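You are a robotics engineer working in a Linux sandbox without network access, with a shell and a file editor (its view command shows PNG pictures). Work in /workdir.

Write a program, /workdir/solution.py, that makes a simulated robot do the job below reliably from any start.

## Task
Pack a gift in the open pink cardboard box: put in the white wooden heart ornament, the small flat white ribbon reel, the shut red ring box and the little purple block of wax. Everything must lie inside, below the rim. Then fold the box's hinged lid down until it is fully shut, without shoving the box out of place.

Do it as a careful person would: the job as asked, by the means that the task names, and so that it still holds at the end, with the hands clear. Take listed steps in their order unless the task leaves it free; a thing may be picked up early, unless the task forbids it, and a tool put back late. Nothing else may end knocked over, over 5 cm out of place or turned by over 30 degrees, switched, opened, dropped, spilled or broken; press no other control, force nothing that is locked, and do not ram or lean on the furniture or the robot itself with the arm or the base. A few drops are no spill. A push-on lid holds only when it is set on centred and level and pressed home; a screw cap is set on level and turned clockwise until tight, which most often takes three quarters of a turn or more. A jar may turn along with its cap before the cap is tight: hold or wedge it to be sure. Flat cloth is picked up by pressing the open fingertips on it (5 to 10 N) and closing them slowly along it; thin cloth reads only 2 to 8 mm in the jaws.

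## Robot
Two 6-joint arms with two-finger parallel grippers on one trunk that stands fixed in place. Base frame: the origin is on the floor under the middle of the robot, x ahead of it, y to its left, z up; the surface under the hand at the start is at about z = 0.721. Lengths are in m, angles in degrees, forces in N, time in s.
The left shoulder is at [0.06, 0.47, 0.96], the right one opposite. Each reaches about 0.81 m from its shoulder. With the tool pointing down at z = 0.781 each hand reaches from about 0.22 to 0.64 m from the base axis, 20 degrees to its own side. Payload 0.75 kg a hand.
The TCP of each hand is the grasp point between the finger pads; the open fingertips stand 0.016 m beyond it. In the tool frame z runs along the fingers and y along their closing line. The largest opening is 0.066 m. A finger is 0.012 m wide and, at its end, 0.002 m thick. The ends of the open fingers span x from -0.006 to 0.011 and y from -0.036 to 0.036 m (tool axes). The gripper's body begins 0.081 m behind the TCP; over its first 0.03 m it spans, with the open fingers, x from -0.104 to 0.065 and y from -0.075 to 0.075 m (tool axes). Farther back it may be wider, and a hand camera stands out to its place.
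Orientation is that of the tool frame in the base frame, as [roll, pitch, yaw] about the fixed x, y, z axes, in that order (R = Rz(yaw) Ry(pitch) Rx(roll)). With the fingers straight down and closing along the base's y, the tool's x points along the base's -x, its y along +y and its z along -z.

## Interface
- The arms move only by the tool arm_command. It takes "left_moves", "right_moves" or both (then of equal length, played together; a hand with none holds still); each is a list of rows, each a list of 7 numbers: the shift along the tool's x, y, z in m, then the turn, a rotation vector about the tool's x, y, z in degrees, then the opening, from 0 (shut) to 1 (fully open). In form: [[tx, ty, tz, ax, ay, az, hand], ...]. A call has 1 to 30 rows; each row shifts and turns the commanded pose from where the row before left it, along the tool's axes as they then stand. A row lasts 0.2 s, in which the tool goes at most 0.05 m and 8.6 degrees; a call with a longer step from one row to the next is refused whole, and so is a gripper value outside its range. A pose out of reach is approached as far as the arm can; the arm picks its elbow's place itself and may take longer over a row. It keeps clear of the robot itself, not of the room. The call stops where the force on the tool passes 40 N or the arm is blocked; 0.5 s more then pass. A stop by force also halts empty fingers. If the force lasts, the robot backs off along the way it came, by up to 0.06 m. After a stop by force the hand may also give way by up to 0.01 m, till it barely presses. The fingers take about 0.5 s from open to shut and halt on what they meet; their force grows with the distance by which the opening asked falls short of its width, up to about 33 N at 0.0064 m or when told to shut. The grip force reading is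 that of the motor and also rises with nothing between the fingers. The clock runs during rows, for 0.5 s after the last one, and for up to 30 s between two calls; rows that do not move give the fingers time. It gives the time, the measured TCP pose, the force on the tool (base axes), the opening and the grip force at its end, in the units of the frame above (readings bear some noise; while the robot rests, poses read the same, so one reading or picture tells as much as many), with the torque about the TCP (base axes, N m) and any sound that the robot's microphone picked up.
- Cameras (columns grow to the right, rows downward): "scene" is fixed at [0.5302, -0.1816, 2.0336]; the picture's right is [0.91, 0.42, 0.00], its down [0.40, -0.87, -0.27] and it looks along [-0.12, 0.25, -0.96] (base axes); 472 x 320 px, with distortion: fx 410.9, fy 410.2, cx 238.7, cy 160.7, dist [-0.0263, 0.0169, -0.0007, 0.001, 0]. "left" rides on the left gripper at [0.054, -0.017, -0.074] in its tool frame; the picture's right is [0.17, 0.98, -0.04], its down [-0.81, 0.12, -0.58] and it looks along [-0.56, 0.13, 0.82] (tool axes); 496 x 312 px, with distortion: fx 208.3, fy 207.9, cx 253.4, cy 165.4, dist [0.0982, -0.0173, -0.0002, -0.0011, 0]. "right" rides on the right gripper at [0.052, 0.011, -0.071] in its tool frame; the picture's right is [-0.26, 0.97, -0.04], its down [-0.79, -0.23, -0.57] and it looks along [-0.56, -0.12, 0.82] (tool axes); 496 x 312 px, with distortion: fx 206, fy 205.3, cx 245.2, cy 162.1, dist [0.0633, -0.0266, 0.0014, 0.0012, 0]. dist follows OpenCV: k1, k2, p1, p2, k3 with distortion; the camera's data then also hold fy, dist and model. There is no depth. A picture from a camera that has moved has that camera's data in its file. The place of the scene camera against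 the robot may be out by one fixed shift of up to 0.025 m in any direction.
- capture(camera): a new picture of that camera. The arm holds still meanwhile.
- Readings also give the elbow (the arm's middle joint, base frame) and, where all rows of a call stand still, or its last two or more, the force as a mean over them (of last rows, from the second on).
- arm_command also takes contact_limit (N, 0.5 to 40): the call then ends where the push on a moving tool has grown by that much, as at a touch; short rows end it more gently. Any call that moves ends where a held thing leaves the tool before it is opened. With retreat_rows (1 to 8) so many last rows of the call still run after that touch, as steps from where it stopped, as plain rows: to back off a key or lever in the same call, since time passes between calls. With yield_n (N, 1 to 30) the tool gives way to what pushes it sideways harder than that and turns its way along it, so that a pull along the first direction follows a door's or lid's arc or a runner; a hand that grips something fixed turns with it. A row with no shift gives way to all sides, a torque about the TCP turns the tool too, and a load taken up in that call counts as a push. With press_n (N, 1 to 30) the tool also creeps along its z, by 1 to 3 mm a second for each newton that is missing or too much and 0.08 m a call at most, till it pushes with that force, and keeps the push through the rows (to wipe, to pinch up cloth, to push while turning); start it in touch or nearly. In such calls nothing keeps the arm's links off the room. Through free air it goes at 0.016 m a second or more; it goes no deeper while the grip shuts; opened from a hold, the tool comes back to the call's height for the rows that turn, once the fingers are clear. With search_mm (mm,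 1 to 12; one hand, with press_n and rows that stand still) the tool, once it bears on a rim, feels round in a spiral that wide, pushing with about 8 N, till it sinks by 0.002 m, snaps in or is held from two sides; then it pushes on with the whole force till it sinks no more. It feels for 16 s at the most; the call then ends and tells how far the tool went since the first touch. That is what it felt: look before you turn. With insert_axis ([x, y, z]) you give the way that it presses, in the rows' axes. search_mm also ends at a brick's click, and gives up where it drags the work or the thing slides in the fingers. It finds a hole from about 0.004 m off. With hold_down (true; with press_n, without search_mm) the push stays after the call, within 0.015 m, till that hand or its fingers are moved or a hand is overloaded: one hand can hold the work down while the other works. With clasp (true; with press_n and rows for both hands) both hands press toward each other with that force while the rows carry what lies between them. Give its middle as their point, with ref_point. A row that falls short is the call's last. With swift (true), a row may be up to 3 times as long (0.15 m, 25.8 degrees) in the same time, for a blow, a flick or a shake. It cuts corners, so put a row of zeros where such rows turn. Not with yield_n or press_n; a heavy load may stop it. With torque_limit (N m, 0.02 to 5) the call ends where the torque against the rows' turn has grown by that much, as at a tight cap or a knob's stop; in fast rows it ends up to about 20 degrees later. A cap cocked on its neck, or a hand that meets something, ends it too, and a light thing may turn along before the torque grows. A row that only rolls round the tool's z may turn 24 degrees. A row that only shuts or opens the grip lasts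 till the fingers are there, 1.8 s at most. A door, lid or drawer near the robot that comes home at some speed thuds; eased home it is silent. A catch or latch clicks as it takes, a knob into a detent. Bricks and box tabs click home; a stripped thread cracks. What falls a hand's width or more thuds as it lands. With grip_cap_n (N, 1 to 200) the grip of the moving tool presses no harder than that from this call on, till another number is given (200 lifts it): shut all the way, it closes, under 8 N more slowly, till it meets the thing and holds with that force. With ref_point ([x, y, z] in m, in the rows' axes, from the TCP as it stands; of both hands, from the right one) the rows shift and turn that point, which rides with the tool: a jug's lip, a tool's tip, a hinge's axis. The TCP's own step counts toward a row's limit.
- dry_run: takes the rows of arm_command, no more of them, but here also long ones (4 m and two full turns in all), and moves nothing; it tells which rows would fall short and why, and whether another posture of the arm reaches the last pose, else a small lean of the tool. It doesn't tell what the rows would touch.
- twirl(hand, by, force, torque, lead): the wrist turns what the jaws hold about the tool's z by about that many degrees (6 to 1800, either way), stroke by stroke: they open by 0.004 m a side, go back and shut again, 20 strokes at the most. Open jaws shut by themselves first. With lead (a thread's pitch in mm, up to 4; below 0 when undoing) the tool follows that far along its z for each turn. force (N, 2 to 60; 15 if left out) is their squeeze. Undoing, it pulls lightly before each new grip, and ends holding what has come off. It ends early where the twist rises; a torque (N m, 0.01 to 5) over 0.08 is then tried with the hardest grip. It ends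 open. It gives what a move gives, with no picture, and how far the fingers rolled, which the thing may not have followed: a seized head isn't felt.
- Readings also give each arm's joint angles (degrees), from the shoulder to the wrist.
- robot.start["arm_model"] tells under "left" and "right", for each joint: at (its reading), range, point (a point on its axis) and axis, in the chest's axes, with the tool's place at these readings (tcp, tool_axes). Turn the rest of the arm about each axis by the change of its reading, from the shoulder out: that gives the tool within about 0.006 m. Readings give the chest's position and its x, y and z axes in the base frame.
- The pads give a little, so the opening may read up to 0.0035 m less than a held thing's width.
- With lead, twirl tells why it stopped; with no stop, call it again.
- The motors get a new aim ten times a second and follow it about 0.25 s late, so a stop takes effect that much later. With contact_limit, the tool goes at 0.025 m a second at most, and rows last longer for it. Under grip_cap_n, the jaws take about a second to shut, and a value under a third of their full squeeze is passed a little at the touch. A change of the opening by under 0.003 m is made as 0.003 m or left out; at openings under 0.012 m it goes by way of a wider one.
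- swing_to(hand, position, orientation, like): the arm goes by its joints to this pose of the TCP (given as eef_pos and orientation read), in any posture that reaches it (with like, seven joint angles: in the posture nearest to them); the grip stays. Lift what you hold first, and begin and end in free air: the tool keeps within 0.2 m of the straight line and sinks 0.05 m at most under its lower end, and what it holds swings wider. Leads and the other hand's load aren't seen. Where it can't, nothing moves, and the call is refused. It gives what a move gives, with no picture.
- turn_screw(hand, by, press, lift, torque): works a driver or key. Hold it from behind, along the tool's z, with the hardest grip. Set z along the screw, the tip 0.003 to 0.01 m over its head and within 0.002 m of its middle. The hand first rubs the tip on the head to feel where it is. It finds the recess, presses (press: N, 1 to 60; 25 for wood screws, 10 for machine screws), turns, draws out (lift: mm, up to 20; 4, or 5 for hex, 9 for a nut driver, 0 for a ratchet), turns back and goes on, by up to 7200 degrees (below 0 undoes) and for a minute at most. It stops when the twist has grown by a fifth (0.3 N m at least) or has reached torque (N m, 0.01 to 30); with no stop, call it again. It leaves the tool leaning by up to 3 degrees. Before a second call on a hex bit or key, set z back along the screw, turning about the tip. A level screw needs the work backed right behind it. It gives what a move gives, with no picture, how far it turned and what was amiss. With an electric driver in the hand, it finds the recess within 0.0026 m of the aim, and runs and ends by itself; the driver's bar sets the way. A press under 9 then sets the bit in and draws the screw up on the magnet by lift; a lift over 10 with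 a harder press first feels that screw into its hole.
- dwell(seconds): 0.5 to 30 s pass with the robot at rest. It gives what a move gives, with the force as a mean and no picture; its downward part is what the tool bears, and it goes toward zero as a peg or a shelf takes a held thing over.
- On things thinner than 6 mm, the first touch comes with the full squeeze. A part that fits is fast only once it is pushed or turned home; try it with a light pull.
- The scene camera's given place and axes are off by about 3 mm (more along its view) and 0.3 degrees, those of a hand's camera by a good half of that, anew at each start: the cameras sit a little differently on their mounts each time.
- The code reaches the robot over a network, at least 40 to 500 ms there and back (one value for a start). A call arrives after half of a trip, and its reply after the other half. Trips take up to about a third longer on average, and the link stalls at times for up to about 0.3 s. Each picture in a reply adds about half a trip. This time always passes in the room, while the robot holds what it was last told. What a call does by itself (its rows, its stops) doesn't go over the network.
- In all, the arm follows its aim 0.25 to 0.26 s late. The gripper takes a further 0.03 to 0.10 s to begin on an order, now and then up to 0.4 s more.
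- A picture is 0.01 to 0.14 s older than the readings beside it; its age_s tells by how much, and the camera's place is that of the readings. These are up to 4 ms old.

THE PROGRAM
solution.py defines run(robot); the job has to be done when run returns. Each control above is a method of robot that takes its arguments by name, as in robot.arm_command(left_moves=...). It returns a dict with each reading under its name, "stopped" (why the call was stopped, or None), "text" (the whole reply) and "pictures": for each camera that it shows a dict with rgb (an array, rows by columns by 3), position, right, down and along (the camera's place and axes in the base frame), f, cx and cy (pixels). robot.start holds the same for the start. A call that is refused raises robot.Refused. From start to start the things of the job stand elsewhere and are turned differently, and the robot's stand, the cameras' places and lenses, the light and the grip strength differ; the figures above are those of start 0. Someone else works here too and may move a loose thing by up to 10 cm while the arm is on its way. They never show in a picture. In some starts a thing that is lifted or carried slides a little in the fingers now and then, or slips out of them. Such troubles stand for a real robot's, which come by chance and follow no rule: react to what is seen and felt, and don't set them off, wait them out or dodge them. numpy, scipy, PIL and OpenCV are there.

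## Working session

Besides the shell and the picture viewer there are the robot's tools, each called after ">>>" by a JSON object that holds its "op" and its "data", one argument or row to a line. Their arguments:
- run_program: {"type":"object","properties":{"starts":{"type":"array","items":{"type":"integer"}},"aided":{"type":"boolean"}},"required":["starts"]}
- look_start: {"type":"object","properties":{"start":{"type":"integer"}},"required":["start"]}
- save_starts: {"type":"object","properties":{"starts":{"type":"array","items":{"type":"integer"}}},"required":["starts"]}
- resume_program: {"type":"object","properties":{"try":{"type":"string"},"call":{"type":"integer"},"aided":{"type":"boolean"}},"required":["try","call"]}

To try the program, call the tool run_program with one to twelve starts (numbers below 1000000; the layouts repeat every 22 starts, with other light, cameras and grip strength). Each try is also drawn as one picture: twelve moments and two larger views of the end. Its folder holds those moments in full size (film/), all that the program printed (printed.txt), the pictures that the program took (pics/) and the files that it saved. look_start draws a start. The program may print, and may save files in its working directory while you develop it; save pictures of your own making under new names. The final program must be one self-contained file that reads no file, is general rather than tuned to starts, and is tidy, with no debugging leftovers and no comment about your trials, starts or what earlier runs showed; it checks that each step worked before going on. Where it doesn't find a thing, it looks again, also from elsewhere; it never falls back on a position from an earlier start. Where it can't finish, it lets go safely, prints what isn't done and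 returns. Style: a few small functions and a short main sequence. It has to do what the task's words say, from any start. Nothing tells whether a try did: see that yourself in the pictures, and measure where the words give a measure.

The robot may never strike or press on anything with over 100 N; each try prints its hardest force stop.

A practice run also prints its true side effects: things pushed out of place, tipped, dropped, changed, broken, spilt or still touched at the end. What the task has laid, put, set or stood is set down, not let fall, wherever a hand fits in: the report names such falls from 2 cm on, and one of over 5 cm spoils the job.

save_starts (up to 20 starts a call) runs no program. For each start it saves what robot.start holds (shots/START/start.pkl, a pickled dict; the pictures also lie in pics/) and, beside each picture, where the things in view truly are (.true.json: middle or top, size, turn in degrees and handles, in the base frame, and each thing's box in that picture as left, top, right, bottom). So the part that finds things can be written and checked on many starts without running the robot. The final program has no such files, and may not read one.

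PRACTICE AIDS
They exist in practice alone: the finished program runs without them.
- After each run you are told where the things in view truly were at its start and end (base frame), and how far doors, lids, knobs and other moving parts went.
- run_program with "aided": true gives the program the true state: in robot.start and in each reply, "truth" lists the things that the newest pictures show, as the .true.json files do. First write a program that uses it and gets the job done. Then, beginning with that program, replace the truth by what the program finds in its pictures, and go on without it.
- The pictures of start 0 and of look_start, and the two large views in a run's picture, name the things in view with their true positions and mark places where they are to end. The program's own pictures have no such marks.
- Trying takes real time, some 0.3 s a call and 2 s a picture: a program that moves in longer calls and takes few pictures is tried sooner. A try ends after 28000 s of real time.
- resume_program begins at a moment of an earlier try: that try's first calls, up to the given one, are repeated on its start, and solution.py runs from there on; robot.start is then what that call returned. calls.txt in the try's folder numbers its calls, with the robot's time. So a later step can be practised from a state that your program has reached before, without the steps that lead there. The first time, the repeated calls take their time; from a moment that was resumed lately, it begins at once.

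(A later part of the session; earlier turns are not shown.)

```bash
cd /workdir && cat src/g_task.py
```

```text
# ---------------------------------------------------------------- finding the things

ENOUGH = {"box": 2.5, "heart": 3.5, "reel": 4, "ring box": 5, "wax": 1.5}


def glances(crew):
    """The scene camera's view, and then views from the hands, which stay higher than the open lid."""
    yield crew.scene.view()
    for side in SHOULDER:
        arm = crew.arm(side)
        for waist in (35, 65):
            arm.follow(np.linspace(arm.q, np.r_[-np.sign(SHOULDER[side][1]) * waist * DEG, HOME[side][1:4], 80 * DEG, 0], 40))
            yield arm.camera.view()
        arm.follow(np.linspace(arm.q, HOME[side], 40))


def find_box(crew):
    """Find the box, and in the same view the brightly coloured gifts, which help to tell where the cameras are."""
    world = crew.world
    for view in glances(crew):
        if locate(world, [view], "box", ENOUGH["box"]):
            for name in {"ring box", "wax"} - set(world.known):
                locate(world, [view], name, 0.5)
            observe(world, view)
            return view
    raise Trouble("the box is not to be seen")


def survey(crew):
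    """Find the box, the table's edges, the clutter and the gifts that are not yet packed. Look closer if one is missing."""
    world = crew.world
    for name in set(GIFTS) - set(world.packed):
        world.forget(name)
    views = [find_box(crew)]
    map_table(world, views)
    top = grid(np.arange(0.22, 0.8, 0.03), np.arange(-0.5, 0.5, 0.03), [world.table + 0.015])
    top = top[world.inland(top) > 0]
    points = np.r_[top, apply(world.pose("box"), SOLIDS["box"][0])]
    worth = np.ones(len(points))
    for reach in (0.45, 0.33):
        for side in SHOULDER:
            for share in (0.1, 0.02, 0.02, 0.02):
                worth[len(top):] = share * worth[:len(top)].sum()
                views.append(crew.arm(side).look_at(points, worth, reach)[0])
        for view in views:
            observe(copy(world), view)
        map_table(world, views)
        for name in [name for name in reversed(GIFTS) if name not in world.packed]:
            world.forget(name)
            if not locate(world, views, name, ENOUGH[name]) and reach < 0.4:
                locate(world, views, name, ENOUGH[name] / 3, world.in_box)
        if set(GIFTS) <= set(world.known):
            break
    map_clutter(world, views)


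def watch_box(crew):
    if strayed(crew.world, crew.scene.view(), "box", 0.13):
        raise Trouble("the box has moved")


def check(crew, arm, name, doubt):
    """Look at a body from where the hand is, and make sure that it and the box are still in their places."""
    watch_box(crew)
    crew.world.loosen(name, doubt)
    view, matches = arm.look()
    match = matches.get(name, 1)
    if name in GIFTS and (match < MATCH[name] or match < 0.55 and strayed(crew.world, view, name, 0.05)):
        raise Trouble(f"the {name} is not where it was")


def inspect(world, arm, name):
    """See that a gift lies as it was set down, or else how it has come to lie. A small one may lean on another in the box."""
    points, views = apply(world.pose(name), CORE[name]), []
    worth = np.ones(len(points))
    for _ in range(3):
        view, matches = arm.look_at(points, worth, 0.27, [name])
        if matches.get(name, 0) > 0.68:
            return
        views.append(view)
    if locate(world, views, name, 1, near(world.spot(name), 0.08)):
        return
    if name == "heart" or name not in world.packed or max(colour_share(world, view, name) for view in views) < 0.25:
        world.forget(name)
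        raise Trouble(f"the {name} is not where it was set down")


# ---------------------------------------------------------------- packing

def pick(crew, arm, plan):
    """Take a gift, aiming by a look from above it and another from close by, and lift it."""
    world, lie, stop = crew.world, plan.lie, plan.pick
    hold, hover = np.linalg.inv(rigid(world.pose(lie.name))) @ stop.pose, shifted(stop.pose, stop.away)
    clear = (world.table + world.lie[lie.name].height + 0.035 - stop.pose[2, 3]) / RISE
    arm.travel(inverse(arm.side, hover))
    check(crew, arm, lie.name, [0.004, 0.004, 3 * DEG])
    arm.exit, arm.opening = hover, opening_for(lie)
    arm.line(shifted(rigid(world.pose(lie.name)) @ hold, clear * stop.away))
    check(crew, arm, lie.name, [0.001, 0.001, DEG])
    goal, within = rigid(world.pose(lie.name)) @ hold, 0.001 + lie.level / 15
    arm.settle(shifted(goal, (clear - 0.1) * stop.away), 0.7 * within)
    if arm.settle(goal, within) > within + 0.005:
        raise Trouble(f"the fingers do not get down to the {lie.name}")
    DEBUG("at grip", (arm.pose - goal)[:3, 3] * 1e3)
    arm.fingers(0, SQUEEZE[lie.name])
    DEBUG("grip", lie.name, arm.width, arm.reply[arm.side + "_grasp_force"])
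    if abs(arm.width - lie.grip) > 0.007:
        arm.fingers(opening_for(lie))
        raise Trouble(f"the fingers missed the {lie.name}")
    arm.held, arm.grasp = lie, plan.grasp
    world.forget(lie.name)
    arm.back_out()


def place(crew, arm, stop):
    """Set the held gift down, aiming by a look at the box, and see how it lies."""
    world, lie = crew.world, arm.held
    relative, lift = np.linalg.inv(rigid(world.pose("box"))) @ stop.pose, sag(lie) * UP
    watch_box(crew)
    arm.travel(inverse(arm.side, shifted(stop.pose, lift + stop.away)))
    check(crew, arm, "box", [0.001, 0.001, 0.3 * DEG])
    goal = rigid(world.pose("box")) @ relative
    arm.exit = shifted(goal, lift + stop.away)
    arm.settle(shifted(goal, lift + 0.92 * stop.away), 0.002)
    arm.line(shifted(goal, lift + 0.05 * stop.away))
    arm.lower(goal, sag(lie) + 0.05 * RISE)
    DEBUG("at place", (arm.pose - goal)[:3, 3] * 1e3, arm.width)
    if arm.pose[2, 3] - goal[2, 3] > sag(lie) + 0.016:
        raise Trouble(f"the {lie.name} does not get down to its place")
    arm.held = None
    arm.fingers(opening_for(lie, LET_GO))
    T = arm.pose @ np.linalg.inv(lie.frame @ arm.grasp)
    world.put(lie, np.r_[T[:2, 3], np.arctan2(T[1, 0], T[0, 0])], [0.004, 0.004, 4 * DEG])
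    arm.back_out()
    arm.opening = FULL
    world.loosen("box", [0.002, 0.002, 0.7 * DEG])
    inspect(world, arm, lie.name)


def unpacked(world):
    """The gifts that are outside the box, or lie in it in a way that reaches up to its rim."""
    return [name for name in GIFTS if name not in world.packed or not world.lie[name].sides]


def pack(crew, name):
    """Move a gift into the box, by way of the table where no one grip serves for both taking and placing it.
    One that has fallen into the box is taken up and set down properly."""
    world = crew.world
    for relays in range(1, 4):
        waiting = [gift for gift in GIFTS if gift in world.known and gift in {*unpacked(world), *world.fallen}]
        world.fallen -= {name}
        plan = name in waiting and plan_transfer(world, waiting[waiting.index(name):], RELAY * relays)
        if not plan:
            return
        DEBUG("plan", name, plan.side, plan.pick.cost, plan.place.cost, np.arccos(-(plan.lie.frame @ plan.grasp)[2, 2]) / DEG)
        arm = crew.arm(plan.side)
        pick(crew, arm, plan)
        place(crew, arm, plan.place)


def pack_gifts(crew):
    survey(crew)
    for name in GIFTS:
        pack(crew, name)
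    for name in crew.world.packed:
        inspect(crew.world, crew.nearest("box"), name)
    if unpacked(crew.world):
        raise Trouble("not packed: " + ", ".join(unpacked(crew.world)))


# ---------------------------------------------------------------- shutting the lid

AJAR, SHUT = 7 * DEG, 1.2 * DEG


def gauge_lid(crew):
    """Measure the lid's angle by the scene camera and then from close by: roughly by its colour, finely by its edges."""
    world, angles = crew.world, np.arange(0, 110, 1.5) * DEG
    score = -0.05 * abs(angles - world.lid) / np.sqrt(world.cov[SLOT["lid"], SLOT["lid"]])
    for close in (False, True):
        corners = np.vstack([apply(world.pose(name), SOLIDS[name][0]) for name in ("box", "lid")])
        view = crew.nearest("box").look_at(corners, np.ones(len(corners)), 0.35)[0] if close else crew.scene.view()
        for _ in range(2):
            seen = lid_evidence(world, view, angles)
            world.reset("lid", angles[np.argmax(score + seen)], [5 * DEG])
            if close or not strayed(world, view, "box", 0.13):
                break
        DEBUG("gauge", world.lid / DEG)
        score += seen
        world.loosen("box", [0.002, 0.002, 0.7 * DEG] * (not close))
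        observe(world, view)


def press(arm):
    """Push straight down, a little harder each time, until the catch has clicked. Tells whether it did."""
    for _ in range(20):
        clicked = "click" in arm.reply["text"]
        arm.send(shifted(arm.aim, np.outer((-0.001, -0.002), UP)))
        DEBUG("press", arm.pose[2, 3] * 1e3 - arm.world.table * 1e3, arm.reply[arm.side + "_force"])
        if clicked:
            return True
    return False


def push_lid(crew, end):
    """Push the lid toward this angle with the shut fingertips, and press it home if that is 0. Tells whether it clicked."""
    side, way, angles = plan_stroke(crew.world, end)
    DEBUG("stroke", side, way, angles[[0, -1]] / DEG)
    world, arm = crew.world.with_lid(crew.world.lid), crew.arm(side)
    arm.fingers(0)
    arm.travel(inverse(side, on_lid(world, angles[0], way)))
    watch_box(crew)
    marks = np.linspace(angles[0], angles[-1], len(angles) // 4 + 2)
    for a, b in zip(marks, marks[1:]):
        arm.exit = on_lid(world, a, way)
        crew.world.reset("lid", b, [60 * DEG])
        arm.follow(np.r_[[arm.q], inverse(side, on_lid(world, np.linspace(a, b, 40), way))], 0.3)
        DEBUG("lid", b / DEG, (arm.pose - on_lid(world, b, way))[:3, 3] * 1e3, arm.reply[side + "_force"])
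    clicked = angles[-1] == 0 and press(arm)
    arm.park()
    return clicked


def shut_lid(crew):
    clicked = False
    for _ in range(5):
        gauge_lid(crew)
        if crew.world.lid < (2 if clicked else 1) * SHUT:
            return
        clicked = push_lid(crew, AJAR if crew.world.lid > 3 * AJAR else 0)
    raise Trouble("the lid is not shut")


# ---------------------------------------------------------------- the job

def clear_hands(crew):
    """Set down on free table what a hand still holds, and take both arms out of the way."""
    for arm in crew.arms:
        arm.back_out()
        if arm.held:
            spots, extra = table_spots(crew.world, arm.held)
            place(crew, arm, best_stop(crew.world, arm.side, spots @ arm.grasp, carrying(arm.side, arm.held, arm.grasp), (), extra, sag(arm.held)))
        arm.park()


def persist(crew, tries, *steps):
    """Take the steps, and start over after a trouble. Tells whether they were got through."""
    for _ in range(tries):
        try:
            for step in steps:
                step(crew)
            return True
        except (Trouble, crew.robot.Refused) as trouble:
            print("Trouble:", trouble)
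    return False


def run(robot):
    crew = Crew(robot)
    for arm in crew.arms:
        arm.follow(np.linspace(arm.q, HOME[arm.side], 40))
    if not persist(crew, 8, clear_hands, pack_gifts):
        print("Not done: the lid is open, and these are not known to be packed:", ", ".join(unpacked(crew.world)) or "none")
    elif not persist(crew, 3, clear_hands, shut_lid):
        print("Not done: the gifts are packed, but the lid is not fully shut")
    persist(crew, 3, clear_hands)
```

```bash
cd /workdir && cat src/d_plan.py src/e_path.py
```

```text
# ---------------------------------------------------------------- planning

LIMITS = np.array([(-120, -90, 25, -115, 14, -168), (120, 68.5, 165, 115, 121, 168)]) * DEG
SOFTNESS = np.array([5, 1, 4, 12, 5, 5]) * DEG
HOME = {side: np.array([sign * 5, -30, 92, 0, 108, 0]) * DEG for side, sign in (("left", 1), ("right", -1))}
DOWN = np.diag([-1.0, 1.0, -1.0])
PAD = np.array([0.004, 0.0, 0.016])
RISE, LET_GO, POINT, RELAY = 0.125, 0.012, 0.0005, 1.0
TILTS = np.array([0, 10, 20, 30, 40, 48, -10, -20, -30, -40]) * DEG
Stop = namedtuple("Stop", "cost index pose away")
Placing = namedtuple("Placing", "cost side tilt grasp spot pick")
Transfer = namedtuple("Transfer", "cost side lie grasp pick place")


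def opening_for(lie, play=0.022):
    return min(FULL, lie.grip + play)


def hand_spheres(side, opening, load=()):
    """Rows of x, y, z, radius in the tool frame; the fingers and the points of the load come first."""
    finger = ((0.004, 0.001, 0.011, 0.006), (0.004, 0.004, -0.002, 0.009), (0.004, 0.007, -0.018, 0.012),
              (0.004, 0.01, -0.036, 0.017), (-0.008, 0.014, -0.058, 0.017), (0.016, 0.014, -0.058, 0.017))
    camera = -0.015 if side == "left" else 0.015
    rows = [(*point, POINT) for point in load]
    rows += [(x, sign * (opening / 2 + y), z, r) for x, y, z, r in finger for sign in (-1, 1)]
    rows += [(x, y, -0.094, 0.014) for x in (-0.013, 0.013) for y in np.linspace(-0.063, 0.063, 6)]
    rows += [(0.052, camera, -0.074, 0.016), (0.038, camera, -0.09, 0.014), (-0.055, 0, -0.115, 0.025), (-0.085, 0, -0.115, 0.03)]
    return np.array(rows + [(0, 0, z, 0.038) for z in (-0.125, -0.16, -0.2)])


def load_points(lie, grasp):
    """A sparse outline of a held gift, in the tool frame."""
    points = EDGES[lie.name].middle
    _, first = np.unique(np.floor(points / 0.024 + 0.5), axis=0, return_index=True)
    return apply(np.linalg.inv(grasp), np.vstack([points[first], extremes(lie)]))


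def extremes(lie):
    """The corners of a gift that stand out farthest to the sides."""
    corners = np.vstack(SOLIDS[lie.name])
    return corners[np.unique(np.argmax(apply(lie.frame, corners) @ turn(2, np.arange(8) * np.pi / 4)[..., 0].T, 0))]


def arm_spheres(side, q, spheres):
    T, bend = forward(side, q), elbow(side, q)[..., None, :]
    wrist = (T[..., :3, 3] - HAND * T[..., :3, 2])[..., None, :]
    links = [bend + (wrist - bend) * np.linspace(0, 0.85, 6)[:, None], bend + (SHOULDER[side] - bend) * 0.3]
    return np.concatenate([apply(T, spheres[:, :3])] + links, -2), np.r_[spheres[:, 3], np.full(7, 0.04)]


def touching(gap, scale):
    """A cost that is near 0 with room to spare, 1 at a touch and far more beyond it."""
    return np.exp(-gap / scale) + 20 * (gap < 0.001)


def slack(name, radii):
    """How far the hand's spheres may nudge a packed gift; the points of its load may not."""
    return {"reel": 0.005, "ring box": 0.003, "wax": 0.005}.get(name, 0) * (radii > POINT)


def hazard(world, side, q, spheres, without=(), wide=False):
    """The cost of how near postures come to the table, the robot's stand, the known bodies and the clutter.
    A wide berth also keeps out of the box."""
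    centres, radii = arm_spheres(side, q, spheres)
    above, scale = centres[..., 2] - world.table, 0.012 if wide else 0.005
    gap = np.minimum(above + 0.03 * (radii < 0.0125), distance(centres, STAND))
    for name in set(world.known) - set(without):
        for block in [SOLIDS[name][0][[0, -1]]] if wide and name == "box" else BLOCKS[name]:
            gap = np.minimum(gap, distance(centres, (world.pose(name), *np.array(block))) + slack(name, radii) * (name in world.packed))
    room = world.room[(*cell(centres), np.clip(np.rint(above / CELL).astype(int), 0, LEVELS - 1))]
    return touching((gap - radii).min(-1), scale) + 0.5 * np.exp(-(room - radii).min(-1) / (scale + 0.007))


def strain(q):
    """The cost of postures near the joints' limits."""
    margin = np.minimum(q - LIMITS[0], LIMITS[1] - q) / SOFTNESS
    cost = 0.4 * np.exp(-np.maximum(margin, 0)).sum(-1) + 0.01 * (q[..., 3] ** 2 + q[..., 5] ** 2)
    return np.where(margin.min(-1) > 0, cost, np.inf)


def pose_costs(world, side, poses, spheres, without=(), extra=0.0, wide=False):
    q = inverse(side, poses)
    cost = strain(q) + extra
    cost[cost < 5] += chunked(lambda part: hazard(world, side, part, spheres, without, wide), q[cost < 5], 500)
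    return cost


def best_stop(world, side, poses, spheres, without, extra, lift=0.0):
    """The safest of many low tool poses, with a straight way up from it that follows a first lift and stays over the table."""
    cost, best = pose_costs(world, side, poses, spheres, without, extra), Stop(np.inf, 0, None, None)
    for part in np.array_split(np.argsort(cost), len(cost) // 60 + 1)[:20]:
        if cost[part[0]] + 0.1 > min(best.cost, 5):
            break
        ways = UP + (-poses[part, :3, 2] - UP)[:, None] * np.array([0, 0.5, 1])[:, None]
        ways *= RISE / ways[..., 2:]
        line = shifted(poses[part, None, None], lift * UP + ways[:, :, None] * np.linspace(0.1, 1, 7)[:, None])
        along = pose_costs(world, side, line, spheres, without)
        overhang = np.exp(-np.maximum(world.inland(line[:, :, -1, :3, 3]), 0) / 0.06)
        total = cost[part, None] + 0.5 * along.max(2) + 0.3 * (along[..., -1] + overhang) + np.array([0, 0.01, 0.02])
        i, way = np.unravel_index(np.argmin(total), total.shape)
        if total[i, way] < best.cost:
            best = Stop(total[i, way], part[i], poses[part[i]], ways[i, way])
    return best


def grasps(lie, tilt, lean=0.0):
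    """Tool poses in a gift's own frame: tilted about the closing line, and leant out of the faces' plane."""
    R = turn(2, np.arange(lie.sides) * 2 * np.pi / lie.sides) @ turn(0, lean) @ turn(1, -tilt) @ DOWN
    depth = (0.005 - 0.0055 * abs(np.sin(tilt))) / np.cos(tilt)
    return np.linalg.inv(lie.frame) @ frame(R, apply(lie.frame, lie.level * UP) + R[:, :, 2] * depth - R @ PAD)


def tilt_cost(tilt):
    return 0.15 * tilt ** 2


def best_pick(world, side, lie, tilt):
    leans = np.array([0, -10, 10, -20, 20] if lie is LIES["heart"][0] else [0]) * DEG
    options = np.concatenate([grasps(lie, tilt, lean) for lean in leans])
    stop = best_stop(world, side, rigid(world.pose(lie.name)) @ options, hand_spheres(side, opening_for(lie)),
                     [lie.name], np.repeat(8 * leans ** 2, lie.sides) + tilt_cost(tilt))
    return stop, grasps(lie, tilt)[stop.index % lie.sides]


def sag(lie):
    """How far a gift may slide down in the fingers and still be held."""
    return lie.height - lie.level


def carrying(side, lie, grasp, slid=0.0):
    return hand_spheres(side, opening_for(lie, LET_GO), load_points(lie, shifted(grasp, slid * lie.frame[2, :3])))


def box_spots(world, lie):
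    """Poses for a gift in the box, some a little over its floor, with the cost of that."""
    drops = (0,) if lie.height > 1.2 * lie.grip else (0, 0.007, 0.014)
    x, y, yaw, drop = grid(np.linspace(-0.12, 0.12, 21), np.linspace(-0.06, 0.06, 11), np.arange(24) * 15 * DEG, drops).T
    local = frame(turn(2, yaw), np.c_[x, y, CARD + drop]) @ lie.frame
    fits = (np.abs(apply(local, extremes(lie))[..., :2]) < np.array([LENGTH, WIDTH]) / 2 - CARD - 0.007).all((1, 2))
    return rigid(world.pose("box")) @ local[fits], 2000 * drop[fits] ** 2


def placings(world, lie, relay):
    """The cheapest ways to have a gift in either hand and set it in the box, spread over the box's floor."""
    spots, extra = box_spots(world, lie)
    found = []
    for side in SHOULDER:
        for tilt in TILTS:
            pick, grasp = best_pick(world, side, lie, tilt)
            getting = min(pick.cost, relay + tilt_cost(tilt) + 0.3 * (tilt < 0))
            if getting < 4:
                cost = pose_costs(world, side, spots @ grasp, carrying(side, lie, grasp), [lie.name], extra + getting)
                found += [Placing(cost[i], side, tilt, grasp, spots[i], pick if getting == pick.cost else None)
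                          for i in np.argsort(cost)[:400] if cost[i] < 10]
    kinds = {}
    for p in sorted(found, key=lambda p: p.cost):
        heading = np.arctan2(*(p.spot @ p.grasp)[:2, 1]) % np.pi
        kinds.setdefault((*np.rint(p.spot[:2, 3] / 0.012), p.side, int(heading / (np.pi / 6))), p)
    return list(kinds.values())[:300]


def crowding(name, placed, later, placings):
    """For each way to place a gift and each way to place a later one: how much the first is in the way."""
    spheres = {}
    for p in placings:
        spheres.setdefault((p.side, p.tilt), carrying(p.side, later, p.grasp))
    points = np.array([apply(p.spot @ p.grasp, spheres[p.side, p.tilt][:, :3]) for p in placings])
    radii = spheres[p.side, p.tilt][:, 3] - slack(name, spheres[p.side, p.tilt][:, 3])
    gap = np.array([np.min([distance(points, (p.spot, *np.array(block))) - radii for block in BLOCKS[name]], (0, 2)) for p in placed])
    return touching(gap, 0.005)


def best_placings(world, lies, relay):
    """How to place the first of these gifts so that there is room for the others, too: one way to a grip, the best first."""
    options = [placings(world, lie, RELAY if i else relay) for i, lie in enumerate(lies)]
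    chosen, total = np.zeros((1, 0), int), np.zeros(1)
    for k, (lie, ways) in enumerate(zip(lies, options)):
        if not ways:
            break
        cost = total[:, None] + [p.cost for p in ways]
        for j in range(k):
            cost = cost + crowding(lies[j].name, options[j], lie, ways)[chosen[:, j]]
        before, way = np.unravel_index(np.argsort(cost, None)[:8000], cost.shape)
        chosen, total = np.c_[chosen[before], way], cost[before, way]
    grips = {}
    for way in (options[0][i] for i in chosen[:, :1].ravel()):
        grips.setdefault((way.side, way.tilt), way)
    return list(grips.values())


def table_spots(world, lie):
    """Poses for a gift on free table, with the cost of being near its edge or other things."""
    xy = grid(np.arange(0.2, 0.8, 0.02), np.arange(-0.4, 0.4, 0.02))
    points = np.c_[xy, np.full(len(xy), world.table + 0.01)]
    free = np.min([world.inland(xy), world.room[(*cell(xy), 1)]] +
                  [distance(points, block) for block in world.blocks([lie.name])], 0) - SIZE[lie.name][0] / 2
    keep = (free > 0.012) & ~world.in_box(points)
    spots = frame(turn(2, np.arange(24) * 15 * DEG), points[keep, None] - 0.01 * UP) @ lie.frame
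    return spots.reshape(-1, 4, 4), np.repeat(0.5 * np.exp(-free[keep] / 0.02), 24)


def relay_spots(world, lie, side, tilt):
    """Poses on free table from which this arm could take a gift at this tilt, and what that would cost."""
    spots, extra = table_spots(world, lie)
    options = grasps(lie, tilt)[:None if lie.period else 1]
    cost = pose_costs(world, side, spots[:, None] @ options, hand_spheres(side, opening_for(lie)), [lie.name]).min(1)
    return spots, extra + (cost if lie.period else np.repeat(cost.reshape(-1, 24).min(1), 24))


def transfer(world, lie, way):
    """A move of a gift toward this placing: into the box, or to where the placing arm can take it."""
    if way.pick is not None:
        nudges = RNG.normal(size=(200, 3)) * (0.003, 0.003, 4 * DEG) * (np.arange(200) > 0)[:, None]
        spots = frame(turn(2, nudges[:, 2]) @ way.spot[:3, :3], way.spot[:3, 3] + nudges * (1, 1, 0))
        extra, choices = 15 * norm(nudges[:, :2]), [(way.side, way.pick, way.grasp)]
    else:
        spots, extra = relay_spots(world, lie, way.side, way.tilt)
        choices = [(side, *best_pick(world, side, lie, tilt)) for side in SHOULDER for tilt in TILTS]
    best = None
    for side, pick, grasp in sorted(choices, key=lambda choice: choice[1].cost):
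        if len(spots) and pick.cost < (best.cost if best else 10):
            place = best_stop(world, side, spots @ grasp, carrying(side, lie, grasp), [lie.name], extra, sag(lie))
            if pick.cost + place.cost < (best.cost if best else 10):
                best = Transfer(pick.cost + place.cost, side, lie, grasp, pick, place)
    return best


def plan_transfer(world, names, relay):
    """The next move of the first of these gifts, or None if there is no safe one."""
    lies, plans = [world.handling(name) for name in names], []
    for way in best_placings(world, lies, relay):
        plans += filter(None, [transfer(world, lies[0], way)])
        if plans and plans[-1].cost < 1.5:
            break
    return min(plans, key=lambda plan: plan.cost, default=None)


def route(world, side, start, goal, spheres, laden):
    """A smooth path of postures that keeps clear of everything, and keeps a load level, low and over free table."""
    t = np.linspace(0, 1, 101)[:, None]
    curve = np.hstack([(1 - t) ** 3, 3 * t * (1 - t) ** 2, 3 * t ** 2 * (1 - t), t ** 3])

    def cost(controls):
        q = curve[2::3] @ controls
        poses, risk = forward(side, q), hazard(world, side, q, spheres, world.packed, True) + np.minimum(strain(q), 100)
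        tcp, height = poses[..., :3, 3], poses[..., 2, 3] - world.table
        if laden:
            astray = np.minimum(world.inland(tcp), world.room[(*cell(tcp), 1)]) < 0.03
            manner = 2 * height + 0.4 * astray + 2 * (1 - poses[..., 2, :3] @ forward(side, goal)[2, :3])
        else:
            manner = 4 * np.maximum(0.3 - height, 0) * norm(tcp[:, -1] - tcp[:, 0])[:, None]
        length = 0.3 * norm(np.diff(tcp, axis=1)) + 0.05 * norm(np.diff(q, axis=1))
        return risk.max(1) + (risk + manner).mean(1) + length.sum(1)

    even = np.linspace(start, goal, 4)
    folded = np.c_[np.array([start, start, goal, goal])[:, 0], np.tile(HOME[side][1:5], (4, 1)), even[:, 5]]
    folds = np.linspace(0, 1.3, 6)
    trials = even + grid([0], folds, folds, [0])[..., None] * (folded - even)
    for width in (25, 15, 12, 9, 6, 4):
        best = trials[np.argsort(chunked(cost, trials, 15))[:4]]
        nudges = RNG.normal(size=(4, 20, 4, 6)) * width * DEG * np.array([0, 1, 1, 0])[:, None]
        trials = np.r_[best, (best[:, None] + nudges).reshape(-1, 4, 6)]
    path = curve @ trials[np.argmin(chunked(cost, trials, 15))]
    risk = hazard(world, side, path, spheres, world.packed, True)
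    DEBUG("route", risk[0], risk.max(), risk[-1])
    return path if risk.max() < max(risk[0], risk[-1], 0.5) + 0.2 else None


def in_sight(world, view, camera, points, reach, without=()):
    """0 to 1: how well a picture like this view would show each point from this pose of its camera."""
    shown = view.at(view.open, view.pixels(apply(np.linalg.inv(camera), points))) > 0
    shown &= first_hit(camera[:3, 3], points, world.blocks(without)) > 0.98
    return shown * np.minimum(reach / norm(points - camera[:3, 3]), 1) ** 2


def viewpoint(world, view, start, points, worth, reach, without=()):
    """A safe posture from which a hand's camera sees as much of the points' worth as it can, from about this far."""
    side, count = view.camera, 4000
    spin, slant, roll, aside, pitch = RNG.uniform((-180, 0, -180, -25, -27), (180, 50, 180, 25, -5), (count, 5)).T * DEG
    R = turn(2, spin) @ turn(0, np.pi + slant) @ turn(2, roll)
    aims = points[RNG.choice(len(points), count, p=worth / worth.sum())]
    cameras = frame(R @ turn(1, aside) @ turn(0, pitch), aims - R[:, :, 2] * reach * RNG.uniform(0.8, 1.3, (count, 1)))
    poses = cameras @ np.linalg.inv(view.mount)
    q = inverse(side, poses)
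    cost = pose_costs(world, side, poses, hand_spheres(side, FULL), extra=0.03 * norm(q - start), wide=True)
    best = [i for i in np.argsort(cost)[:250] if cost[i] < 0.5]
    if not best:
        return start
    seen = np.array([in_sight(world, view, cameras[i], points, reach, without) @ worth for i in best])
    return q[best[np.argmin(cost[best] - seen / max(seen.max(), 1e-9))]]


TIP, TIP_RADIUS, RUN_UP = np.array([0.004, 0, 0.011]), 0.006, 12 * DEG


def on_lid(world, angles, ways, gap=0.0):
    """Tool poses with the shut fingertips on the lid's back. A way is: how far out on the shut lid, how much farther
    per radian, how far aside, the tool's yaw, tilt and spin, and the share of the lid's turn that it follows."""
    out, slide, aside, yaw, tilt, spin, along = np.moveaxis(ways, -1, 0)
    box = rigid(world.pose("box"))
    spot = np.stack(np.broadcast_arrays(out + slide * np.minimum(angles, world.lid), aside, CARD + TIP_RADIUS + gap), -1)
    tip = apply(box @ frame(turn(1, -angles), HINGE), spot[..., None, :])[..., 0, :]
    R = box[:3, :3] @ turn(1, -along * angles) @ turn(2, yaw) @ turn(1, tilt) @ turn(2, spin) @ DOWN
    return frame(R, tip - R @ TIP)


def plan_stroke(world, end):
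    """The arm and the way that push the lid farthest toward this angle, and the lid's angles from first to last."""
    angles, strokes = np.r_[world.lid + RUN_UP, np.linspace(world.lid, end, int(abs(world.lid - end) / (9 * DEG)) + 2)], []
    ways = RNG.uniform((0.15, 0.015, -0.07, -np.pi, 0, -np.pi, 0), (0.275, 0.08, 0.07, np.pi, 100 * DEG, np.pi, 0.8), (60000, 7))
    weakness = 5 * (0.275 - ways[:, 0]) + 2 * abs(ways[:, 2]) + 0.05 * ways[:, 4]
    ways[:, 0] -= ways[:, 1] * world.lid
    for side in SHOULDER:
        cost, before = weakness, inverse(side, on_lid(world, angles[0], ways))
        for count, angle in enumerate(angles, 1):
            q = inverse(side, shifted(on_lid(world, angle, ways), -0.015 * UP))
            jump, before = abs(q - before).max(1) > 40 * DEG, q
            extra = np.where(jump | (cost > 2.5), np.inf, strain(q))
            cost = cost + 2 / len(angles) * pose_costs(world.with_lid(min(angle, world.lid)), side, on_lid(world, angle, ways, 0.012),
                                                       hand_spheres(side, 0)[4:], extra=extra, wide=True)
            if count > 2 and cost.min() < 2.5:
                strokes.append((cost.min() + 2 * angle, side, ways[np.argmin(cost)], angles[:count]))
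    if not strokes:
        raise Trouble("no way to reach the lid")
    return min(strokes, key=lambda stroke: stroke[0])[1:]
```

```bash
cd /workdir && cat src/f_arm.py dev/spy.py && cat tools/lib.py tools/ed.py tools/build.sh
```

```text
# ---------------------------------------------------------------- moving

# How far each joint stays off its command after turning down and after turning up, until it has been measured.
LAG = np.array([(0.2, 2.1, 0.8, 0.3, 0.2, 0.25), (-0.2, -0.4, -0.35, -0.3, -0.2, -0.25)]) * DEG
SQUEEZE = {"heart": 30, "reel": 15, "ring box": 22, "wax": 15}


def leverage(side, q):
    """Factors on the joints' lag: that of the shoulder grows with how far out the hand is."""
    T = forward(side, q)
    out = norm((T[..., :3, 3] - T[..., :3, 2] * HAND / 2 - SHOULDER[side])[..., :2])
    return np.where(np.arange(6) == 1, (out[..., None] + 0.03) / 0.5, 1)


def paced(side, path, pace):
    """Postures along a path, one to a row, easing in and out; at a pace of 1 the rows are nearly as long as is allowed."""
    poses = forward(side, path)
    steps = np.linalg.inv(poses[:-1]) @ poses[1:]
    effort = np.maximum(norm(steps[:, :3, 3]) / 0.04, Rotation.from_matrix(steps[:, :3, :3]).magnitude() / (7 * DEG))
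    effort = np.r_[0, np.cumsum(effort + 1e-9)]
    count = int(effort[-1] / pace) + 3
    speed = np.minimum(np.minimum(np.arange(count) + 1, count - np.arange(count)) / 3, 1)
    marks = np.r_[np.cumsum(speed) / speed.sum(), 1] * effort[-1]
    return np.array([np.interp(marks, effort, joint) for joint in path.T]).T


class Camera:
    """Takes pictures, and balances their colours by the first few, which show much of the table."""

    def __init__(self, robot, world, name):
        self.robot, self.world, self.name, self.whites, self.mount = robot, world, name, [], None
        if name in SHOULDER:
            picture = robot.start["pictures"][name]
            self.mount = np.linalg.inv(read_pose(robot.start, name)) @ camera_pose(picture)
            self.sample = View(picture, white_point(picture["rgb"]), name, self.mount, FULL)

    def view(self, opening=FULL):
        picture = self.robot.capture(camera=self.name)["pictures"][self.name]
        self.whites.append(white_point(picture["rgb"]) if len(self.whites) < 4 else np.median(self.whites[:4], 0))
        view = View(picture, self.whites[-1], self.name, self.mount, opening)
        view.fitted = view.pose(self.world.x)
        return view


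class Arm:
    """Moves an arm to true postures: its commands allow for the joints' offsets and lead them by their lag."""

    def __init__(self, robot, world, side):
        self.robot, self.world, self.side, self.camera = robot, world, side, Camera(robot, world, side)
        self.reply, self.lag, self.opening = robot.start, LAG.copy(), FULL
        self.held = self.grasp = self.exit = None
        self.aim = forward(side, self.q - LAG.mean(0) * leverage(side, self.q))

    @property
    def q(self):
        return inverse(self.side, read_pose(self.reply, self.side)) + self.world.x[SLOT[self.side]]

    @property
    def pose(self):
        return forward(self.side, self.q)

    @property
    def width(self):
        return self.reply[self.side + "_grip_width"]

    def send(self, aims, **options):
        """Command these tool poses, one to a row."""
        for part in np.split(aims, range(30, len(aims), 30)):
            steps = np.linalg.inv(np.r_[[self.aim], part[:-1]]) @ part
            turns = Rotation.from_matrix(steps[:, :3, :3]).as_rotvec(degrees=True)
            rows = np.c_[steps[:, :3, 3], turns, np.full(len(part), self.opening / FULL)]
            self.reply = self.robot.arm_command(**{self.side + "_moves": rows.tolist()}, **options)
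            self.aim = part[-1]
            if self.reply["stopped"]:
                self.aim = read_pose(self.reply, self.side)
            if self.held and (self.width < 0.008 or "left the tool" in str(self.reply["stopped"])):
                lost, self.held = self.held.name, None
                self.world.fallen |= {lost}
                raise Trouble(f"the {lost} slipped out of the fingers")
            if self.reply["stopped"]:
                raise Trouble(self.reply["stopped"])

    def follow(self, path, pace=1.0):
        """Go along a dense path of postures, and learn the lag from where the arm comes to rest."""
        offset, lever = self.world.x[SLOT[self.side]], leverage(self.side, path)
        commands, last, heading = [inverse(self.side, self.aim)], path[0], np.full(6, -1)
        lag = path[0] - offset - commands[0]
        for q, factor in zip(path[1:], lever[1:]):
            moved = abs(q - last) > 0.06 * DEG
            heading, last = np.where(moved, q > last, heading), np.where(moved, q, last)
            lag = np.where(moved, self.lag[heading, range(6)] * factor, lag)
            commands.append(q - offset - lag)
        self.send(forward(self.side, paced(self.side, np.array(commands), pace)))
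        surprise = np.clip((self.q - path[-1]) / np.maximum(lever[-1], 0.7), -0.7 * DEG, 0.7 * DEG) * (heading >= 0)
        self.lag += surprise * np.where(heading == np.arange(2)[:, None], 1, 0.4)

    def line(self, goal, pace=0.4):
        """Go straight to a tool pose."""
        start, t = self.pose, np.linspace(0, 1, 41)[:, None]
        swing = Rotation.from_matrix(start[:3, :3].T @ goal[:3, :3]).as_rotvec()
        R = start[:3, :3] @ Rotation.from_rotvec(t * swing).as_matrix()
        self.follow(inverse(self.side, frame(R, start[:3, 3] + t * (goal[:3, 3] - start[:3, 3]))), pace)

    def settle(self, goal, within, tries=3):
        """Creep up on a tool pose. Gives how far off the tool stays."""
        for _ in range(tries):
            if norm(self.pose[:3, 3] - goal[:3, 3]) > within:
                self.line(goal, 0.18)
        return norm(self.pose[:3, 3] - goal[:3, 3])

    def lower(self, goal, height):
        """Sink from this height over a tool pose toward it in short steps, until something bears the hand."""
        for rest in np.linspace(height, 0, int(height / 0.012) + 2)[1:]:
            self.line(shifted(goal, rest * UP), 0.25)
            DEBUG("lower", rest * 1e3, (self.pose - goal)[:3, 3] * 1e3, self.reply[self.side + "_force"])
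            if self.pose[2, 3] - goal[2, 3] > rest + 0.007:
                return

    def travel(self, goal):
        """Go to a posture by a free route."""
        spheres = carrying(self.side, self.held, self.grasp, sag(self.held)) if self.held else hand_spheres(self.side, self.opening)
        for _ in range(4):
            path = route(self.world, self.side, self.q, goal, spheres, bool(self.held))
            if path is not None:
                return self.follow(path, 0.7 if self.held else 1)
        raise Trouble(f"no free route for the {self.side} arm")

    def fingers(self, opening, squeeze=15):
        self.opening = opening
        self.send(np.tile(self.aim, (5, 1, 1)), grip_cap_n=squeeze)

    def back_out(self):
        """Leave a tight place by the way that led into it."""
        if self.exit is not None:
            self.line(self.exit)
        self.exit = None

    def park(self):
        self.back_out()
        if abs(self.q - HOME[self.side]).max() > 12 * DEG:
            self.travel(HOME[self.side])
        if self.opening < FULL:
            self.fingers(FULL)

    def look(self):
        """Correct the estimate by a picture from the hand. Gives the view and how well each body in it matched."""
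        view = self.camera.view(self.width)
        for corners in SOLIDS[self.held.name] if self.held else ():
            view.blank(apply(np.linalg.inv(self.grasp @ view.mount), corners + 0.2 * (corners - corners.mean(0))), view.open)
        return view, observe(self.world, view)

    def look_at(self, points, worth, reach, without=()):
        """Look from where the most of the points' worth is in sight. What has been seen is worth less afterwards."""
        self.travel(viewpoint(self.world, self.camera.sample, self.q, points, worth, reach, without))
        view, matches = self.look()
        worth *= 1 - 0.8 * in_sight(self.world, view, view.fitted, points, reach, without)
        return view, matches


class Crew:
    """The arms, the scene camera and what they have found out."""

    def __init__(self, robot):
        self.robot, self.world = robot, World()
        self.scene, self.arms = Camera(robot, self.world, "scene"), [Arm(robot, self.world, side) for side in SHOULDER]

    def arm(self, side):
        """This arm, once the other one is out of its way."""
        other, arm = sorted(self.arms, key=lambda arm: arm.side == side)
        other.park()
        return arm

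    def nearest(self, name):
        return self.arm(min(SHOULDER, key=lambda side: norm((SHOULDER[side] - self.world.spot(name))[:2])))




# ---- development only
import pickle, time, traceback
np.set_printoptions(precision=2, suppress=True, linewidth=220)
NOTES, SPY = [], [None]
def DEBUG(*a):
    NOTES.append(f'[{len(SPY[0].log)-1}] ' + ' '.join(f'{x:.3g}' if isinstance(x, float) else str(x) for x in a))
class Spy:
    def __init__(s, robot):
        s.robot, s.start, s.Refused, s.log, s.seen = robot, robot.start, robot.Refused, [('start', {}, robot.start)], []
    def __getattr__(s, name):
        def call(**kw):
            r = getattr(s.robot, name)(**kw); s.log.append((name, kw, r))
            extra = [l for l in r.get('text', '').split('\n') if l and not l.startswith(('t:', 'left_', 'right_', 'chest', 'stops so far', 'stopped in')) and 'joints allow' not in l] if name != 'capture' else []
            if extra or r.get('stopped'): DEBUG('ROBOT', r.get('stopped'), extra)
            if name == 'capture': r['pictures'][kw['camera']]['i'] = len(s.log) - 1
            news = []
            for t in r.get('truth', []):
                if t['name'] in ('heart ornament', 'ribbon reel', 'ring box', 'wax melt', 'shoe box', 'shoe box lid'):
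                    now = np.array([t['now']] if 'now' in t else [*np.array(t['centre']) * 1e3, t['yaw'], t['tilt']]).round().astype(int)
                    if abs(now - s.truth.get(t['name'], -999)).max() > 1:
                        s.truth[t['name']] = now; news.append(t['name'].replace('shoe box lid', 'lid').replace('shoe ', '')[:4] + ' ' + ' '.join(map(str, now)))
            if news: DEBUG('TRUE', '; '.join(news))
            return r
        return call
    truth = {}
_init, _observe, _run, _print = View.__init__, observe, run, print
def _init2(s, picture, *a):
    _init(s, picture, *a); s.i = picture.get('i')
View.__init__ = _init2
def print(*a): DEBUG('PRINT', *a); _print(*a)
def observe(world, view):
    state = lambda: {k: pickle.loads(pickle.dumps(v)) for k, v in {**world.__dict__, 'lie': {n: tuple(l) for n, l in world.lie.items()}}.items() if k != 'room'}
    before = state(); m = _observe(world, view)
    if view.i == len(SPY[0].log) - 1:
        SPY[0].seen.append((view.i, before, state(), m, np.packbits(view.open)))
        DEBUG('see', view.camera[0], ' '.join(f'{n[:4]}:{v:.2f}' for n, v in m.items()), f"lid {world.x[1] / DEG:.1f}")
    return m
def run(robot):
    spy = SPY[0] = Spy(robot); t = time.process_time()
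    try: _run(spy)
    except Exception: print(traceback.format_exc()[-600:])
    DEBUG('cpu', time.process_time() - t)
    pickle.dump(spy.log, open('log.pkl', 'wb')); pickle.dump(spy.seen, open('seen.pkl', 'wb')); open('notes.txt', 'w').write('\n'.join(NOTES) + '\n')
import sys,glob,pickle,os,time; sys.path.insert(0,'/workdir/tools')
from common import load,truth,layout
for f in sorted(glob.glob('/workdir/src/[a-z]_*.py')): exec(compile(open(f).read(),f,'exec'))
np.set_printoptions(precision=2,suppress=True,linewidth=220)
TRUE={'heart':'heart ornament','reel':'ribbon reel','ring box':'ring box','wax':'wax melt'}
def true_world(th,tight=True):
    w=World();b=th['shoe box'];l=th['shoe box lid']
    w.x[SLOT['table']]=b['foot_top_z'][0];w.x[SLOT['lid']]=l['now']*DEG
    f=np.array(b['centre'])-l['pivot'];yaw=(b['yaw']+90)*DEG
    if np.cos(yaw)*f[0]+np.sin(yaw)*f[1]<0: yaw+=np.pi
    w.x[SLOT['box']]=[*b['centre'][:2],yaw,0];w.known=['box','lid']
    for n,t in TRUE.items():
        if t in th: w.x[SLOT[n]]=[*th[t]['centre'][:2],th[t]['yaw']*DEG,0];w.known.append(n)
    if tight:
        d=np.diag(w.cov).copy()
        for n in('box',)+GIFTS: d[SLOT[n]]=np.array([4e-4,4e-4,.3*DEG,.003])**2
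        d[SLOT['table']]=4e-4**2;d[SLOT['lid']]=(.2*DEG)**2;w.cov=np.diag(d)
    return w
def draw(w,view,names,x=None,z=2,col=(0,255,0),im=None):
    x=w.x if x is None else x
    if im is None:
        im=np.clip(view.rgb[:,:,::-1]*190*(.6+.4*view.open[...,None]),0,255).astype(np.uint8);im=cv2.resize(im,None,fx=z,fy=z,interpolation=cv2.INTER_CUBIC)
    for n in names:
        l,inw,_=visible(w,view,n,x)
        for u,d in zip(project(w,view,n,l,x),inw):
            c=tuple(int(k) for k in (u+.5)*z*16-8);cv2.circle(im,c,12,col,-1,cv2.LINE_AA,4)
    return im
def sheet(ims,cols,out='/workdir/view/a.png'):
    H=max(i.shape[0] for i in ims);W=max(i.shape[1] for i in ims);M=np.zeros(((len(ims)+cols-1)//cols*H,cols*W,3),np.uint8)
    for k,i in enumerate(ims): M[k//cols*H:k//cols*H+i.shape[0],k%cols*W:k%cols*W+i.shape[1]]=i
    cv2.imwrite(out,M)
def label(im,t): cv2.putText(im,str(t),(5,20),0,.6,(0,255,255),2);return im
def logged(run,tags=None):
    s=int(run.split('start')[1]);log=pickle.load(open(f'/workdir/runs/{run}/log.pkl','rb'));st=load(s);out=[]
    for c in SHOULDER:
        mount=np.linalg.inv(read_pose(st,c))@camera_pose(st['pictures'][c])
        es=[(i,tag,r['pictures'][c]) for i,(tag,cc,r) in enumerate(log) if cc==c and (tags is None or tag in tags)]
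        if not es: continue
        white=np.median([white_point(p['rgb']) for _,_,p in es],0)
        for i,tag,p in es:
            v=View(p,white,c,mount,log[i-1][2][c+'_grip_width']);v.tag=tag;v.move=log[i-2][2];out.append(v)
    return s,out
def readlog(run): return pickle.load(open(f'/workdir/runs/{run}/log.pkl','rb'))
def moves(run):
    log=readlog(run);aim={s:read_pose(log[0][2],s) for s in SHOULDER}
    for i,(name,kw,r) in enumerate(log):
        if name!='arm_command': continue
        side='left' if 'left_moves' in kw else 'right';A=[aim[side]]
        for row in kw[side+'_moves']: A.append(A[-1]@frame(Rotation.from_rotvec(row[3:6],degrees=True).as_matrix(),row[:3]))
        aim[side]=read_pose(r,side) if r['stopped'] else A[-1]
        yield i,side,np.array(A),r
def logviews(run):
    """views as the program saw them: list of (index, View)"""
    log=readlog(run);st=log[0][2];wh={};out=[];last=st
    for i,(name,kw,r) in enumerate(log):
        if name=='arm_command': last=r
        if name!='capture': continue
        c=kw['camera'];p=r['pictures'][c];W=wh.setdefault(c,[])
        W.append(white_point(p['rgb']) if len(W)<4 else np.median(W[:4],0))
        mount=np.linalg.inv(read_pose(st,c))@camera_pose(st['pictures'][c]) if c!='scene' else None
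        v=View(p,W[-1],c,mount,last[c+'_grip_width'] if c!='scene' else 0);v.i=i;v.width=last.get(c+'_grip_width');out.append(v)
    return out
def run_truth(run):
    s=int(run.split('start')[1]);return true_world(layout(s))
def err(w,tw,n):
    e=w.x[SLOT[n]]-tw.x[SLOT[n]];per={'box':2*np.pi,'heart':np.pi,'reel':1e-9}.get(n,np.pi/2)
    return f'{e[0]*1e3:4.1f} {e[1]*1e3:4.1f} {((e[2]+per/2)%per-per/2)/DEG:4.1f}'

def DEBUG(*a): pass
def restore(d):
    w=World();w.__dict__.update(d);w.lie={n:next(l for l in LIES[n] if np.allclose(l.frame[:3,:3],t[1][:3,:3])) for n,t in w.lie.items()};return w
def world_at(run,i,first=None):
    """the program's world after view i, with the clutter mapped from the views first..i; and these views"""
    seen={s[0]:s for s in pickle.load(open(f'/workdir/runs/{run}/seen.pkl','rb'))}
    w=restore(seen[max(k for k in seen if k<=i)][2]);vs=[]
    if first is not None:
        vs=[v for v in logviews(run) if first[0]<=v.i<=first[1] and v.i in seen]
        for v in vs: v.fitted=v.pose(restore(seen[v.i][2]).x);observe(copy(restore(seen[vs[-1].i][2])),v)
        w0=restore(seen[min(k for k in seen if k>first[1])][1]);map_table(w0,vs);map_clutter(w0,vs);w.room=w0.room;w.corner=w0.corner
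    return w,vs
def edit(p,*pairs):
    s=open(p).read()
    for a,b in zip(pairs[::2],pairs[1::2]):
        assert s.count(a)==1,(p,a,s.count(a))
        s=s.replace(a,b)
    open(p,'w').write(s)
def between(p,a,b,new):
    s=open(p).read();i=s.index(a);j=s.index(b,i+1) if b else len(s);open(p,'w').write(s[:i]+new+s[j:])
A,B,C,D,E,F,G=['/workdir/src/'+n+'.py' for n in('a_kin','b_world','c_see','d_plan','e_path','f_arm','g_task')]
#!/bin/bash
cd /workdir; cat src/[a-z]_*.py dev/spy.py > solution.py; python3 -c "import solution"; rm -rf __pycache__
```

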